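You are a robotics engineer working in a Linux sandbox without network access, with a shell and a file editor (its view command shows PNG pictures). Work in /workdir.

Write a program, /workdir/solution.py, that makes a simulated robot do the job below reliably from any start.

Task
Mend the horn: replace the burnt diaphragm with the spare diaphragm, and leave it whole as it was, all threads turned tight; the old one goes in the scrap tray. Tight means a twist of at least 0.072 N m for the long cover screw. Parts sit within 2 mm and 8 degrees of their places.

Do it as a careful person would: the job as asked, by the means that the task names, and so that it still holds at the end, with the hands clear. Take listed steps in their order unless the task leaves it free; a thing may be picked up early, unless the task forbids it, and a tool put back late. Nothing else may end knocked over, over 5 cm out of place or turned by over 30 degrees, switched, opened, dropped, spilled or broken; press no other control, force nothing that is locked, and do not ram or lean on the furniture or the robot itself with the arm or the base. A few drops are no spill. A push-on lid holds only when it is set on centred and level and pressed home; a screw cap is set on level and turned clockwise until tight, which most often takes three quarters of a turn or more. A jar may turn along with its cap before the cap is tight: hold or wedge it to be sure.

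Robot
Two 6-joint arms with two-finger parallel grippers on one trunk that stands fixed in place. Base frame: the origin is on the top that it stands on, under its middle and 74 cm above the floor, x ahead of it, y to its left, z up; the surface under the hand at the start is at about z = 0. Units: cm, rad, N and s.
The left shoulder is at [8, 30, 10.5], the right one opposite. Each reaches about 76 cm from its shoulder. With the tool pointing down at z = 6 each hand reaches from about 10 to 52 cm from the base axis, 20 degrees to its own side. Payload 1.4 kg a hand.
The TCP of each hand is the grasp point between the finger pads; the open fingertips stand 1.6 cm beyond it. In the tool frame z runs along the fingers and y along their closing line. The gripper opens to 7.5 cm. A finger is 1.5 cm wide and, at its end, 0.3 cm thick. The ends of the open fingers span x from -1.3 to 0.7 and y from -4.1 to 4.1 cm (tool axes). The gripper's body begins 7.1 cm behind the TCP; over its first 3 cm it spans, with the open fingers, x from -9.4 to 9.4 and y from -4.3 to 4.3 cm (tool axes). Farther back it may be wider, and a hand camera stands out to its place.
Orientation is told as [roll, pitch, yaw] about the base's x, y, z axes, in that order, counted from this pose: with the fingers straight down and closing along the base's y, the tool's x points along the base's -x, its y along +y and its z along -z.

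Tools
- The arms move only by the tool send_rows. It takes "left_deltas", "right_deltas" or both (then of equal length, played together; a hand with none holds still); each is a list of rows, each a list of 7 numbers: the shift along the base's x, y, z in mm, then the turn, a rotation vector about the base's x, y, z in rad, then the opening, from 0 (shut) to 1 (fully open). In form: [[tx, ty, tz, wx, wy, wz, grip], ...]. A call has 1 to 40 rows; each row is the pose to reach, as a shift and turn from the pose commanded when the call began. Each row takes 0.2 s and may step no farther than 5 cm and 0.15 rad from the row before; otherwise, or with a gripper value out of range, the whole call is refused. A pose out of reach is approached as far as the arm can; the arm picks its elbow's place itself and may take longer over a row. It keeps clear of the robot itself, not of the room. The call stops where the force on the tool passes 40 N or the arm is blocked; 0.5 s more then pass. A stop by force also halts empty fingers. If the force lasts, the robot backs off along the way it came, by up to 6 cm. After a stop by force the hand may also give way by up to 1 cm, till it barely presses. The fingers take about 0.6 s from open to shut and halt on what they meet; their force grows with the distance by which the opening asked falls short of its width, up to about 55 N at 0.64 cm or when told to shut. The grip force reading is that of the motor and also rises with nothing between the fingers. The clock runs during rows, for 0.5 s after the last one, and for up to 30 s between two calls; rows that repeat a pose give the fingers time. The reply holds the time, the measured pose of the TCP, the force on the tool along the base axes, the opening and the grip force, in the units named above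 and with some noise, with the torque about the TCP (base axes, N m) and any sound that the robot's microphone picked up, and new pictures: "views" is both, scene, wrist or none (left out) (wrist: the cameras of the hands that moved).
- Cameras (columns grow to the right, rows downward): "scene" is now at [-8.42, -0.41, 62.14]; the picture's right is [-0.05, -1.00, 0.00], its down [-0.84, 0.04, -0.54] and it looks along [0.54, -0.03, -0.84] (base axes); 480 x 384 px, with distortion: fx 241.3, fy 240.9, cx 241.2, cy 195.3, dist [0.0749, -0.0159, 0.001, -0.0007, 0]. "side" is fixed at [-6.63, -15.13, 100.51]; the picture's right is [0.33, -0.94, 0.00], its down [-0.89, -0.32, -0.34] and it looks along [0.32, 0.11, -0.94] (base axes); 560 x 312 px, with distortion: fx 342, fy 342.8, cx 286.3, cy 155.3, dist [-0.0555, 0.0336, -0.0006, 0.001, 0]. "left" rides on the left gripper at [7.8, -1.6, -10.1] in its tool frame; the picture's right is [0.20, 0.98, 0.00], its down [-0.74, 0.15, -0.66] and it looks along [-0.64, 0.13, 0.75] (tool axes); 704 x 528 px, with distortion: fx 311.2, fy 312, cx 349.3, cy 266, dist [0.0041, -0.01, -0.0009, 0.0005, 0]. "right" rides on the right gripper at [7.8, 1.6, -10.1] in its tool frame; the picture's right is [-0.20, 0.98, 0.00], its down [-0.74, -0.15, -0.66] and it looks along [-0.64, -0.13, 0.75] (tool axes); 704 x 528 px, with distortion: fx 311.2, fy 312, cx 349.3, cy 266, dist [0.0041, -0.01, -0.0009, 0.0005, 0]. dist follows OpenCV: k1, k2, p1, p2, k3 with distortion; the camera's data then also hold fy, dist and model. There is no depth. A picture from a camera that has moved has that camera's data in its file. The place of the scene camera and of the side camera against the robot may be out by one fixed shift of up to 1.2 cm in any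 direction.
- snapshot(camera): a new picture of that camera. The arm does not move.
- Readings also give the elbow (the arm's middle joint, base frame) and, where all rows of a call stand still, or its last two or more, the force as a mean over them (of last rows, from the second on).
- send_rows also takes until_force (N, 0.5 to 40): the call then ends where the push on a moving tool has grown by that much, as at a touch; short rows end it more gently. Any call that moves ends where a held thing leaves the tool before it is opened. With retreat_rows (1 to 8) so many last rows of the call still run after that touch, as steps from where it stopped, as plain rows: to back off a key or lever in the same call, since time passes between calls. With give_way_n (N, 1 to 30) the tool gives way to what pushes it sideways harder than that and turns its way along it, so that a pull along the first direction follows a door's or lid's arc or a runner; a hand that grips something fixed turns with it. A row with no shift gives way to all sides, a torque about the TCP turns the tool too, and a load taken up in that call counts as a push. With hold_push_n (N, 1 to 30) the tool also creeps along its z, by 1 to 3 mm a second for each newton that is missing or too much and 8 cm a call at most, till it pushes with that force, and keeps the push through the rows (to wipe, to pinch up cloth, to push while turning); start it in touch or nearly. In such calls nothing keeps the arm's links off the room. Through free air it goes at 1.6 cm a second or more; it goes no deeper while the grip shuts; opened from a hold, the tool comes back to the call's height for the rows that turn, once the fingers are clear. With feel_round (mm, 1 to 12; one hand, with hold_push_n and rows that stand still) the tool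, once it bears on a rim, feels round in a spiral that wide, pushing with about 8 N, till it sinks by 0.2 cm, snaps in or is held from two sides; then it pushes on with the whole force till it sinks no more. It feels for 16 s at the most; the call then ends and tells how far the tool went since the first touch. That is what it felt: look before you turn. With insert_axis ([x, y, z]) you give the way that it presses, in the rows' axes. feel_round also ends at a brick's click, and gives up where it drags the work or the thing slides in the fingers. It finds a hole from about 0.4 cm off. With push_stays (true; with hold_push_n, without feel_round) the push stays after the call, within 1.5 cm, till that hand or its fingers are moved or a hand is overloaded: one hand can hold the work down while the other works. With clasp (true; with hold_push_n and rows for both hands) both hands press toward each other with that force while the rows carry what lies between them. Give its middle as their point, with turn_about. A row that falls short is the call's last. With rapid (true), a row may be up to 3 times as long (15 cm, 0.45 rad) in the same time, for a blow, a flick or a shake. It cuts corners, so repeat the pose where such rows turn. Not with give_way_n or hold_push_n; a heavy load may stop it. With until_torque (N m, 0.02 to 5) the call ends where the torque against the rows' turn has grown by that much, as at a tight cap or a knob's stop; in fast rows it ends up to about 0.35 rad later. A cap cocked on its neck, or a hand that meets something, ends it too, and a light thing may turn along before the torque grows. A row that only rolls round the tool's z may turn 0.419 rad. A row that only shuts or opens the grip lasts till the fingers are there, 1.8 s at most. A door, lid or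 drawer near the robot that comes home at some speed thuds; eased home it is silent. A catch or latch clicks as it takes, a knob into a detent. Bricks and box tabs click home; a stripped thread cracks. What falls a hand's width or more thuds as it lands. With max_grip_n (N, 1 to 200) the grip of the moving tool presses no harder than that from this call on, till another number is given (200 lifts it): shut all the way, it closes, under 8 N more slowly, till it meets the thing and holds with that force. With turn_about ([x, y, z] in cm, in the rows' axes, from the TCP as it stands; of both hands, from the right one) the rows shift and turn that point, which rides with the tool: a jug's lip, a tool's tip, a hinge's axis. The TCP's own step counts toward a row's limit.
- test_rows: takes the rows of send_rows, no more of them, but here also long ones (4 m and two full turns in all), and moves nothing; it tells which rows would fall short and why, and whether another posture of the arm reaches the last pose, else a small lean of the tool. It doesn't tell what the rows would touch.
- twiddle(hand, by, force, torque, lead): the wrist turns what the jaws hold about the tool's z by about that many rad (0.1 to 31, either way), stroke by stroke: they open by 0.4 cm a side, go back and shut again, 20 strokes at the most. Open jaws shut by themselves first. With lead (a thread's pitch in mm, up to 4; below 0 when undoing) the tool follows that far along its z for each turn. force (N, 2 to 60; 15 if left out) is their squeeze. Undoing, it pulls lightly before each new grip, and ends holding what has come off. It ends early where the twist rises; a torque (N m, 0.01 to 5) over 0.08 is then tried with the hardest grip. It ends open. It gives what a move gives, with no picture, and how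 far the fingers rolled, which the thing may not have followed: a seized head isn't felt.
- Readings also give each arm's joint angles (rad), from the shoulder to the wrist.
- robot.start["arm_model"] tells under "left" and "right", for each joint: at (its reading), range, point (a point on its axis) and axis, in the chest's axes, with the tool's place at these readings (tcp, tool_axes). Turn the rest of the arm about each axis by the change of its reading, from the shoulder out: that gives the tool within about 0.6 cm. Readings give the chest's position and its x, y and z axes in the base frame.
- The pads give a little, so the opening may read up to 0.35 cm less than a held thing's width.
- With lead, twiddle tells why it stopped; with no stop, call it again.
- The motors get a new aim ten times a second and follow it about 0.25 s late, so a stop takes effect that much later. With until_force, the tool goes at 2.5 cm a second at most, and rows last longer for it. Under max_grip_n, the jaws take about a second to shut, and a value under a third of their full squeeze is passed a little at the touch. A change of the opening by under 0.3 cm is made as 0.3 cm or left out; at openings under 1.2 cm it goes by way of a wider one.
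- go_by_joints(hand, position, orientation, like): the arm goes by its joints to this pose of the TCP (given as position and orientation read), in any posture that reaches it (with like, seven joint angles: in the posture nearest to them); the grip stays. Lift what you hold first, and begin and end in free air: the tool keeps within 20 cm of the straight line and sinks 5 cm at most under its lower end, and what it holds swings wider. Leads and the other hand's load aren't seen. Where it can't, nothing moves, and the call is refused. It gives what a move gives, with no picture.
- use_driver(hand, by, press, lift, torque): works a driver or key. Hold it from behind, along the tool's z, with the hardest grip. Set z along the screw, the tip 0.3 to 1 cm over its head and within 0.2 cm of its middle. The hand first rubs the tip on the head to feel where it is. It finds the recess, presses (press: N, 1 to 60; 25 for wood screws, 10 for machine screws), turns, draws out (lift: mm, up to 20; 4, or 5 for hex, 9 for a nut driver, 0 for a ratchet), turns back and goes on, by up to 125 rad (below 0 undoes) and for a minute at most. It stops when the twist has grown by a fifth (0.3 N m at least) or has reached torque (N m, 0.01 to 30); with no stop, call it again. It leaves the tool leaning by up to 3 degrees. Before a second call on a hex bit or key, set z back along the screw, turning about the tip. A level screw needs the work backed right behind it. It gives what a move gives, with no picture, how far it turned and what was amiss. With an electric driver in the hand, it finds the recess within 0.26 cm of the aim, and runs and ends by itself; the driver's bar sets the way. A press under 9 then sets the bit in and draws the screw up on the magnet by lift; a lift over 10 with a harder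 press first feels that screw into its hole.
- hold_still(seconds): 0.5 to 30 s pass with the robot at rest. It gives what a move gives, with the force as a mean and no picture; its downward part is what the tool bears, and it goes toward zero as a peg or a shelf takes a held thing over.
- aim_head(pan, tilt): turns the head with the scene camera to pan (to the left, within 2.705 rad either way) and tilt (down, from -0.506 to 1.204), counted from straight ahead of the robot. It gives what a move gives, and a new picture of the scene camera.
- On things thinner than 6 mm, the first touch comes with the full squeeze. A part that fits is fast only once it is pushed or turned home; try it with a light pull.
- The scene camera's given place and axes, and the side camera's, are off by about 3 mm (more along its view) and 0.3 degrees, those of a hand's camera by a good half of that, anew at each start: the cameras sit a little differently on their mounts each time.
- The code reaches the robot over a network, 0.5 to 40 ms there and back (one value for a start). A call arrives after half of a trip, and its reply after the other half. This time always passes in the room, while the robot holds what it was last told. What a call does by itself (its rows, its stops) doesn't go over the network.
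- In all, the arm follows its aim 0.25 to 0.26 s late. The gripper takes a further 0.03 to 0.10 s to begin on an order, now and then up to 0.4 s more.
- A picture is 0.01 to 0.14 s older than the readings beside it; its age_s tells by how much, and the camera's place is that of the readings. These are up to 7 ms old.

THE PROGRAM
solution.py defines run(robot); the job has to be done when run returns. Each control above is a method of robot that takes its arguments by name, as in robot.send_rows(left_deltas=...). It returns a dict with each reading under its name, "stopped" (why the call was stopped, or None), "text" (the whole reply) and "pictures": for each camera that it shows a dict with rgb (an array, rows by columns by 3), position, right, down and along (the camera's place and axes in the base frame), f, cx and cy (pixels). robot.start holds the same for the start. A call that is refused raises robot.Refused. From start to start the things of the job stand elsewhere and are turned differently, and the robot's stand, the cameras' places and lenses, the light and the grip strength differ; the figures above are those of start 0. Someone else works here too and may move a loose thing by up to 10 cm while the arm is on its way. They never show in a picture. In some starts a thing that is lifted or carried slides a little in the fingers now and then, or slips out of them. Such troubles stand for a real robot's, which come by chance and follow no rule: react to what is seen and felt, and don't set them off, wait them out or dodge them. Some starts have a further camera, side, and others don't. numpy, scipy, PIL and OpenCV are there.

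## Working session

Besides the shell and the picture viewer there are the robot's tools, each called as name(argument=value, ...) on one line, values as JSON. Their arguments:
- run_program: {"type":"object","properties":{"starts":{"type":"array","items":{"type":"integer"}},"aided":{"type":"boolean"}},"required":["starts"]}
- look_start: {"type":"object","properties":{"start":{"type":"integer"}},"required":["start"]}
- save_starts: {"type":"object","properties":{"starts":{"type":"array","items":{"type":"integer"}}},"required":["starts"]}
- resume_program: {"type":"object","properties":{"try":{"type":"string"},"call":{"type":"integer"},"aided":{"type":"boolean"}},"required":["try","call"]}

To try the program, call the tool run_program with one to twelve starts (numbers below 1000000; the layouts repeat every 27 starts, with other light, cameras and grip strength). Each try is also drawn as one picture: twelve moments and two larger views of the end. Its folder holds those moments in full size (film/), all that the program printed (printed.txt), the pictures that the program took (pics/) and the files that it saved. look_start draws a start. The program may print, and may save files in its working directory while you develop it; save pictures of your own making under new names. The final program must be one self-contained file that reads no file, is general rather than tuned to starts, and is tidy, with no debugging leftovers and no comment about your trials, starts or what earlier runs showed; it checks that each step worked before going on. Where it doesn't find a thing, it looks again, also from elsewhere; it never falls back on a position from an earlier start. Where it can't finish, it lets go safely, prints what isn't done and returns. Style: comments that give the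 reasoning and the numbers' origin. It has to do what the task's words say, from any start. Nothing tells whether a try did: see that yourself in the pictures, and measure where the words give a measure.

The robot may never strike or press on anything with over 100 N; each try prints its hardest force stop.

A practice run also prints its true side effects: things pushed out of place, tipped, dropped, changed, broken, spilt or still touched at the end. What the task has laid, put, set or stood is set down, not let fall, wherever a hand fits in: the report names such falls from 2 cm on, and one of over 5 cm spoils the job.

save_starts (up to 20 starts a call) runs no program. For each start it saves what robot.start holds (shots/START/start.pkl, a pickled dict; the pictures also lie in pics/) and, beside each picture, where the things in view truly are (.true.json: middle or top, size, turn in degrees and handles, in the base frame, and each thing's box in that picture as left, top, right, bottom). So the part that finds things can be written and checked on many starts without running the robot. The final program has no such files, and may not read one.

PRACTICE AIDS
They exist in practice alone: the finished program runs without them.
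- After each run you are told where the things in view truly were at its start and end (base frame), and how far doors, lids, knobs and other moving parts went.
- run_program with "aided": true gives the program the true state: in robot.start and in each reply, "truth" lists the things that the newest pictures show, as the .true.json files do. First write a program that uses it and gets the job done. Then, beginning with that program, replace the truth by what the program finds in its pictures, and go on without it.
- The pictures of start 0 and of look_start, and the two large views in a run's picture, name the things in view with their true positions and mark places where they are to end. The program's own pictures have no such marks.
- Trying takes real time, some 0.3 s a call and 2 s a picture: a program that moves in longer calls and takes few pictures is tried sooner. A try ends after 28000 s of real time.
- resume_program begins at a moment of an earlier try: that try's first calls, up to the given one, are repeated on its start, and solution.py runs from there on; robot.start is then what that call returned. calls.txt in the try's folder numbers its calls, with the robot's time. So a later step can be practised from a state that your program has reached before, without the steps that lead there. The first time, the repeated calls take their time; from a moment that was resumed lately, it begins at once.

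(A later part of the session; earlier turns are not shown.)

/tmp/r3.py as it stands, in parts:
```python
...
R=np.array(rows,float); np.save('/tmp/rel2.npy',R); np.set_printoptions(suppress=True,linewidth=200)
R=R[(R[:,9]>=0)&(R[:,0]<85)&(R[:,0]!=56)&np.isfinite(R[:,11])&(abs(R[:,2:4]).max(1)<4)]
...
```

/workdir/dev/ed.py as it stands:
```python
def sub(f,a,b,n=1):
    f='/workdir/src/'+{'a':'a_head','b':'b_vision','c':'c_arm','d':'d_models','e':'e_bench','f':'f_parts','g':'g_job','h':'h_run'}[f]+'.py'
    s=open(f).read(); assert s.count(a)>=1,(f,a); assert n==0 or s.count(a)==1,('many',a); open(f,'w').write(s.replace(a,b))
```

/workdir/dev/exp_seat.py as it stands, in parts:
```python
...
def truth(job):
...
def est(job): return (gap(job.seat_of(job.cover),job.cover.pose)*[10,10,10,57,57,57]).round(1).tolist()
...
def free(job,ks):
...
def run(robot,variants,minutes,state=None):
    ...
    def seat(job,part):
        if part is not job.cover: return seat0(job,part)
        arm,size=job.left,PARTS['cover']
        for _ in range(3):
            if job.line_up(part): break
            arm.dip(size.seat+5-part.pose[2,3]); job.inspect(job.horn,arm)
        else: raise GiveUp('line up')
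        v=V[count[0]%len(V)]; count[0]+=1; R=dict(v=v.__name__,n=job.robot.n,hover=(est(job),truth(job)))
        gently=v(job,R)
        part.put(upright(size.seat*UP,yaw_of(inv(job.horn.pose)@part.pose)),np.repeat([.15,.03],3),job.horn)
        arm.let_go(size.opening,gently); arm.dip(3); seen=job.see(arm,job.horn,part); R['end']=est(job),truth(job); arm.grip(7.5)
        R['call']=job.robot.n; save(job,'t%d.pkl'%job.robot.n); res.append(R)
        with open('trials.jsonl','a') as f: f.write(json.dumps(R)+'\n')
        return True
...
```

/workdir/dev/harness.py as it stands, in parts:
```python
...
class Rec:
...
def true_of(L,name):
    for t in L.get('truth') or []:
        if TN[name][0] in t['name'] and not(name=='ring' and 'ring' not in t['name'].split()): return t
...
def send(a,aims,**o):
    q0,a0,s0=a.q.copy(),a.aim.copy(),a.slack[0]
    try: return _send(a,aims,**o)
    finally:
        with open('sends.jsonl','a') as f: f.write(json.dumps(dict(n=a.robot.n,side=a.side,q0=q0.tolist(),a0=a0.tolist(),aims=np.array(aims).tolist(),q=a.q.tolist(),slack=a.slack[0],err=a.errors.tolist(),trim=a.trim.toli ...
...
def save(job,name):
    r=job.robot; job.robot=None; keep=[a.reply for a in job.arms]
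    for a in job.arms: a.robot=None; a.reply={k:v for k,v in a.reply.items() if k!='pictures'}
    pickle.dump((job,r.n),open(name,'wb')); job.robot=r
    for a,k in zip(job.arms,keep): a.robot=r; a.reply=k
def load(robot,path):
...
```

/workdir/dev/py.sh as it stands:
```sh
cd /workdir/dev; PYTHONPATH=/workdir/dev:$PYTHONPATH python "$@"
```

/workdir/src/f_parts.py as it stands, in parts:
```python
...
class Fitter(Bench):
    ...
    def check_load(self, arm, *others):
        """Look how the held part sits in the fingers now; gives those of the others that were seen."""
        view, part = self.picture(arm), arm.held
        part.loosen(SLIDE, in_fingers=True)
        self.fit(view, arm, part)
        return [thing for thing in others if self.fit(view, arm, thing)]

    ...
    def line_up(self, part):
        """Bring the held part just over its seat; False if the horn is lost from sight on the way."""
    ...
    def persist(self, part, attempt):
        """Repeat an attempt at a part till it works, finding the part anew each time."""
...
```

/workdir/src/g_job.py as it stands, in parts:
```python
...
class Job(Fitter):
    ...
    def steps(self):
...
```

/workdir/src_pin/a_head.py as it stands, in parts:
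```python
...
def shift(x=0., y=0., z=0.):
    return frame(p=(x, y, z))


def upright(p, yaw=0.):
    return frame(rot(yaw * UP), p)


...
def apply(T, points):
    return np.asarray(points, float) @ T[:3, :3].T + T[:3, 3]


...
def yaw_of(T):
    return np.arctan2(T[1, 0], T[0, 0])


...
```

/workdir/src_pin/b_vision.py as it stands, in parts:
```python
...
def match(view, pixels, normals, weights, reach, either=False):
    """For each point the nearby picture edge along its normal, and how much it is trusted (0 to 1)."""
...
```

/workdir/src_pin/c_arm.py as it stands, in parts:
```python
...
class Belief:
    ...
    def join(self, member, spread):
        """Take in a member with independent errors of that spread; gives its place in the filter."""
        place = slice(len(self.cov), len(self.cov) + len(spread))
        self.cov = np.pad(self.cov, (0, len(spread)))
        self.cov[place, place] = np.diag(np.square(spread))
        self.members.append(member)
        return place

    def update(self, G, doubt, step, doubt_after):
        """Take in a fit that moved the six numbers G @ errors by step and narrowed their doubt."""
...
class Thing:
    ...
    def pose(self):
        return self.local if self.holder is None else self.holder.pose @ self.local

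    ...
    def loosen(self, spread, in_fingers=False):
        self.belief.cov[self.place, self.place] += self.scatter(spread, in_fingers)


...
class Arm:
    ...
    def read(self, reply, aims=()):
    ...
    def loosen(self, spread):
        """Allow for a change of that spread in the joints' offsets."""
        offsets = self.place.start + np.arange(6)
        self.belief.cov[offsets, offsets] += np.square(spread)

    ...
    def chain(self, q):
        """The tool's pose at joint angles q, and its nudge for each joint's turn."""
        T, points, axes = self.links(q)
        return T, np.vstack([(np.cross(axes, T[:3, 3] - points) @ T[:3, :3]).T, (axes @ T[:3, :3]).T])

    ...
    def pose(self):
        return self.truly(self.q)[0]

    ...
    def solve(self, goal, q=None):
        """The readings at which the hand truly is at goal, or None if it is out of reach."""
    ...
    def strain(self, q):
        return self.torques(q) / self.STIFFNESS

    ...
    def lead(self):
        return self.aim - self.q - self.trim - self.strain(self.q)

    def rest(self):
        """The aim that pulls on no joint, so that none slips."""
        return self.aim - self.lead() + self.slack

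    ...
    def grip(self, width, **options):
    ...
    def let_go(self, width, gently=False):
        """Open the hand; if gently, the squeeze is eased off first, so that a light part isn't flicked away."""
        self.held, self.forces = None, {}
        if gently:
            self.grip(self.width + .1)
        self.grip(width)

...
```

```bash
cd /workdir; cat >> /tmp/r3.py <<'E'
d=R[:,2:4]-R[:,11:13]; c=R[:,11:13]
for name,e in (('screw-est',np.hypot(*d.T)),('true',np.hypot(*R[:,2:4].T)),('dot',(d*c).sum(1)),('dx',d[:,0]),('dy',d[:,1]),('cx',c[:,0]),('cy',c[:,1]),('tx',R[:,2]),('ty',R[:,3]),('tilt',R[:,7])): print(name,np.round(spearmanr(e,R[:,9]),3))
import collections
g=collections.defaultdict(list)
for r in R[R[:,1]>0]: g[(round(r[2]-.5)+.5,round(r[3]-.5)+.5)].append(int(r[9]))
for k in sorted(g): print(k,sorted(g[k]))
E
python /tmp/r3.py | tail -28
```

```text
0.8 1.1 23 0.57 1 [  0   1   1   2   3   3   4   5   5   7  11  13  17  17  20  23  28  33  37  41  51 115 136]
1.1 9 31 0.58 4 [  0   0   0   2   2   3   3   3   4   4   5   7   7  11  14  14  16  23  24  27  33  38  40  42  51  53  65  84  87 107 133]
screw-est [0.206 0.021]
true [0.376 0.   ]
dot [0.306 0.001]
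dx [0.016 0.863]
dy [0.074 0.413]
cx [-0.315  0.   ]
cy [0.055 0.54 ]
tx [-0.226  0.011]
ty [0.106 0.238]
tilt [-0.045  0.616]
(-2.5, -0.5) [42]
(-1.5, -1.5) [14]
(-1.5, -0.5) [0, 3, 7, 17, 23, 24, 27, 33, 40, 87]
(-1.5, 0.5) [3, 7, 28, 33, 38, 65, 133]
(-1.5, 1.5) [3]
(-0.5, -1.5) [2]
(-0.5, -0.5) [0, 0, 0, 0, 0, 0, 0, 1, 1, 1, 1, 2, 2, 4, 8, 19, 27, 27, 66]
(-0.5, 0.5) [0, 0, 0, 0, 1, 1, 1, 1, 1, 2, 3, 3, 3, 6, 11, 17, 20, 20, 37, 54]
(-0.5, 1.5) [2, 7, 11, 53, 107, 115]
(0.5, -1.5) [0, 0, 3, 13, 16, 41]
(0.5, -0.5) [0, 1, 1, 2, 2, 3, 5, 17, 42, 50]
(0.5, 0.5) [0, 0, 0, 1, 1, 1, 2, 2, 4, 8, 13, 17, 18, 32, 40, 75]
(0.5, 1.5) [51]
(1.5, -1.5) [4]
(1.5, -0.5) [5, 11, 20]
(1.5, 0.5) [5, 14]
```

```bash
cd /workdir; cat > /tmp/cr.py <<'E'
from harness import *
import re
for lg in sorted(glob.glob('/workdir/runs/07[15]*/log.txt')):
    run=lg[:-8]; L=open(lg).read().split('\n')
    i=[k for k,l in enumerate(L) if '> line_up(cover' in l]
    if not i: continue
    j=[k for k,l in enumerate(L) if k>i[0] and '< line_up' in l][0]; n=int(re.match(r'\s*[.X][ wM]? (\d+)',L[j-1])[1])
    job=pickle.load(open(run+'/s9.pkl','rb'))[0]; a=job.left
    D={d['n']:d for d in map(json.loads,open(run+'/sends.jsonl'))}
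    P=lambda m: apply(a.chain(np.array(D[m]['q']))[0],[2,0,4.5])*10
    d=D[n]; lead=(np.array(d['aims'][-1])-d['q']-d['trim']-d['strain'])/Arm.PLAY
    print(run[-8:],n,'settle->pic',(P(n)-P(n-1)).round(2),'pic->rel',(P(n+1)-P(n)).round(2),'dq',((np.array(D[n+1]['q'])-d['q'])*1e3).round(1),'lead',lead.round(1),'dt %.1f'%(D[n+1]['t']-d['t']))
E
bash dev/py.sh /tmp/cr.py
```

```text
start100 559 settle->pic [0. 0. 0.] pic->rel [-0.62  0.66 -1.74] dq [ 0.   1.4  2.5  1.  -0.3  0.3] lead [-0.6 -0.6  0.7 -0.8  1.2 -1.2] dt 1.7
start101 416 settle->pic [0. 0. 0.] pic->rel [ 0.6  -1.25 -0.02] dq [ 0.   1.3 -0.  -5.2 -0.4 -0.3] lead [-0.5 -1.1 -0.1 -0.2  1.   1.4] dt 1.5
start102 367 settle->pic [-0.04  0.05  0.  ] pic->rel [ 0.28 -0.57 -0.29] dq [ 0.   0.4  1.3 -3.6 -0.8 -0.6] lead [ 0.6 -0.6  0.4 -0.4  0.4  0.6] dt 1.5
start103 375 settle->pic [0. 0. 0.] pic->rel [ 0.22 -0.08 -0.09] dq [ 0.   0.8 -0.8 -0.1  0.5 -0.5] lead [-0.6 -0.6 -0.4 -0.  -0.4  0.3] dt 1.5
start104 430 settle->pic [0. 0. 0.] pic->rel [ 1.1  -1.25  0.23] dq [ 0.  -0.8  3.1 -9.2 -0.3 -2.4] lead [-0.6 -0.6  0.5 -0.5 -1.4 -2. ] dt 1.6
start112 401 settle->pic [-0.05 -0.02 -0.09] pic->rel [ 0.18 -0.43 -0.24] dq [ 0.   0.5  0.7 -2.4 -0.3 -0.7] lead [-0.6 -0.6  1.  -1.3 -1.5 -0.7] dt 1.5
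_start55 613 settle->pic [ 0.01 -0.01 -0.  ] pic->rel [ 1.27 -0.6  -0.01] dq [ 0.   0.5  1.1 -5.8  2.8 -0.5] lead [-0.6 -0.5 -0.1 -0.3 -1.4  0.3] dt 1.5
_start58 407 settle->pic [-0.    0.   -0.09] pic->rel [ 0.2  -0.4  -0.71] dq [ 0.   1.6  0.5 -2.2  0.1  0.4] lead [-0.6 -1.1  0.1 -0.6 -1.7 -0.8] dt 1.6
_start63 403 settle->pic [ 0.07 -0.16  0.27] pic->rel [ 0.41 -0.18 -0.24] dq [ 0.8  0.7  0.3 -1.6  3.5  1.6] lead [-0.4 -1.1  0.3 -0.8 -0.7 -1.3] dt 1.5
_start64 359 settle->pic [-0.17 -0.13  0.31] pic->rel [ 0.56 -0.83 -1.97] dq [  0.    0.5   8.1 -10.9   0.6   0.8] lead [-0.6 -1.  -0.5  0.5 -1.5 -0.4] dt 1.5
_start82 361 settle->pic [ 0.   -0.    0.09] pic->rel [ 1.01 -1.65  0.29] dq [ 0.   0.6  0.6 -7.6 -1.5 -1.3] lead [-0.6 -1.  -0.   0.8 -0.7 -0.6] dt 1.5
_start85 376 settle->pic [-0.    0.   -0.12] pic->rel [ 0.16  0.01 -0.34] dq [ 0.   0.4  0.6 -0.8  0.8  0.2] lead [-0.6 -1.2  0.8 -1.1 -0.5 -1. ] dt 1.5
start101 381 settle->pic [0. 0. 0.] pic->rel [ 0.42 -2.09  0.31] dq [ 0.   2.1 -1.7 -5.9 -3.3 -1.1] lead [-0.6 -1.4  0.4  0.5 -2.2  1.1] dt 1.6
start113 365 settle->pic [0. 0. 0.] pic->rel [ 0.46 -0.32 -0.27] dq [ 0.   0.   1.8 -3.6  0.3 -1.4] lead [ 0.6 -1.2  0.1 -1.9 -0.9  0.9] dt 1.6
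start114 377 settle->pic [0. 0. 0.] pic->rel [ 0.6  -0.06 -0.32] dq [ 0.   1.5 -1.1 -0.7  2.1  0.2] lead [ 0.6 -1.5  0.1 -0.8 -0.5 -0.6] dt 1.6
start115 322 settle->pic [ 0.05 -0.07 -0.12] pic->rel [ 0.53 -0.26 -0.2 ] dq [ 0.   0.4  0.9 -2.8  0.9 -0.9] lead [-0.6 -0.3  0.5 -0.7 -0.5  1.4] dt 1.6
start201 363 settle->pic [0. 0. 0.] pic->rel [ 0.72 -0.94  0.49] dq [ 0.  -0.6  0.9 -5.2 -1.1  0.1] lead [ 0.6  1.1  0.1  1.  -1.2 -1.3] dt 1.7
start206 445 settle->pic [0. 0. 0.] pic->rel [-0.01  0.55 -0.07] dq [ 0.  -1.1  1.4  0.6  1.2 -0.6] lead [-0.6 -1.1  0.2 -0.7 -0.5 -0.1] dt 1.6
_start58 454 settle->pic [ 0.   -0.    0.09] pic->rel [ 0.35 -0.39  0.25] dq [ 0.   0.3 -0.7 -1.3  0.8  0.4] lead [-0.6 -0.5  0.5 -0.8 -0.8 -0.8] dt 1.7
_start85 425 settle->pic [-0.01  0.03  0.  ] pic->rel [ 0.16 -0.21 -0.06] dq [ 0.  -0.6  1.8 -2.6  0.6  1. ] lead [-0.6 -0.6  0.8 -0.6 -1.1 -0.7] dt 1.6
```

```bash
cd /workdir; cat > /tmp/e2.py <<'E'
from ed import sub
sub('c','''    def view(self):
''','''    def release(self, width):
        """Let go of a load that hangs free. The aim stays, or the wrist would sag by 3 mm before the fingers open."""
        self.held, self.forces, self.opening = None, {}, width / 7.5
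        self.send([self.aim] * 3)
        self.grip(width)

    def view(self):
''')
sub('f','''        # The cover's screws hang 5 mm out of it. Held while they enter their threads, it wrenches them aside,
        # and a fall jolts them. So it is let go with their tips 1 mm over the holes, and they guide it home.
        arm.dip(size.seat + (.62 if part is self.cover else -.05) - part.pose[2, 3], part.local[:3, 3])
        part.put(upright(size.seat * UP, yaw_of(inv(self.horn.pose) @ part.pose)), np.repeat([.15, .03], 3), self.horn)
        arm.let_go(size.opening, gently=part is not self.cover)
''','''        # The cover's screws hang 5 mm out of it. Held while they enter their threads, it wrenches them aside,
        # so it is let go with their tips just over the holes, and they guide it home.
        if part is not self.cover:
            arm.dip(size.seat - .05 - part.pose[2, 3], part.local[:3, 3])
        part.put(upright(size.seat * UP, yaw_of(inv(self.horn.pose) @ part.pose)), np.repeat([.15, .03], 3), self.horn)
        if part is self.cover:
            arm.release(size.opening)
        else:
            arm.let_go(size.opening, gently=True)
''')
sub('f','''        # The cover's screws find their holes from 3 mm off; the other parts stay where they are put.
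        near = .1 if part is self.cover else .06
''','''        near = .06
''')
sub('f','''(near, near, 2 * near)''','''(near, near, .2 if part is self.cover else .12)''')
E
bash dev/py.sh /tmp/e2.py
cat > dev/exp_loop.py <<'E'
import harness
from harness import *
from exp_seat import truth,est
class Stuck(Exception): pass
def pull(job):
    a=job.left; c=job.cover; P=a.pose; a.grip(0,max_grip_n=50); a.held_width=a.width
    for F in np.arange(0,14,1.5):
        a.forces['pull']=(c.local[:3,3],F*UP); aim=a.solve(shift(z=.5)@P)
        a.send([aim+a.trim+a.strain(aim)]*3)
        if c.pose[2,3]-PLATE>1.5: break
    del a.forces['pull']; a.send([a.rest()]*2); a.grip(0,max_grip_n=20); a.held_width=a.width
    job.horn.loosen([.5,.5,0,0,0,.05]); job.check_load(a,job.horn); t=truth(job); print('PULL',F,t)
    if not t['cover'] or t['cover'][2]<.8 or true_of(job.robot.last,'horn')['tilt']>1: raise Stuck()
    return True
def run(robot,minutes):
    t0=time.time(); res=[]; R={}
    rel0=Arm.release
    def release(a,w):
        R.clear(); R.update(n=job.robot.n,hover=(est(job),truth(job))); save(job,'h%d.pkl'%job.robot.n); rel0(a,w)
    Arm.release=release
    sits0=Job.sits
    def sits(job,part):
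        if part is job.cover and 'n' in R:
            R['end']=est(job),truth(job); R['call']=job.robot.n; save(job,'t%d.pkl'%job.robot.n); res.append(dict(R))
            with open('trials.jsonl','a') as f: f.write(json.dumps(R)+'\n')
            R.clear(); return True
        return sits0(job,part)
    Job.sits=sits; ccf=Job.cover_comes_free; Job.cover_comes_free=lambda job: pull(job) if res else ccf(job)
    with open('log.txt','w',buffering=1) as f, contextlib.redirect_stdout(f):
        job=Job(Rec(robot))
        try:
            for k in (0,2,3,4): job.steps()[k][1]()
            while time.time()-t0<60*minutes:
                job.persist(job.cover,job.install); e=res[-1]['end'][1]
                if len(e['screws'])<3 or any(s[0]>.3 or s[1]>9.55 for s in e['screws'].values()): print('FAILED fatal'); break
                if len(res)%3==0: job.persist(job.cover,job.park_part)
        except Exception as e: print('FAILED',repr(e),traceback.format_exc())
    print(len(res),[l[:40] for l in open('log.txt') if l.startswith('FAILED')])
E
cat > solution.py <<'E'
import sys; sys.path.insert(0,'/workdir/dev')
import exp_loop
def run(robot): exp_loop.run(robot,40)
E
cat > dev/loops.py <<'E'
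import json,glob,sys,numpy as np
S=[]
for f in sorted(glob.glob('/workdir/runs/%s*/trials.jsonl'%sys.argv[1])):
    out=[]
    for R in map(json.loads,open(f)):
        a,b=R['hover'][1]['screws'],R['end'][1]['screws']; sp=[int((b[k][3]-a[k][3]+180)%360-180) for k in a if k in b]; S+=sp
        bad=''.join(' !%s%s'%(k,v[:3]) for k,v in b.items() if v[1]!=9.4 or v[2] or v[0]>.15)+' LOST'*(len(b)<3)
        out.append(('%d(%.1f %.1f %.0f) '%(R['n'],*R['hover'][0][:3]) if bad or len(sys.argv)>2 else '')+','.join(map(str,sp))+bad)
    print(f.split('/')[3][9:],' | '.join(out))
S=np.abs(S); print(len(S),(S>9).mean(),(S>40).mean())
E
python -c "
import sys; sys.path.insert(0,'/workdir/dev'); import exp_loop"
```

```text
(no output)
```

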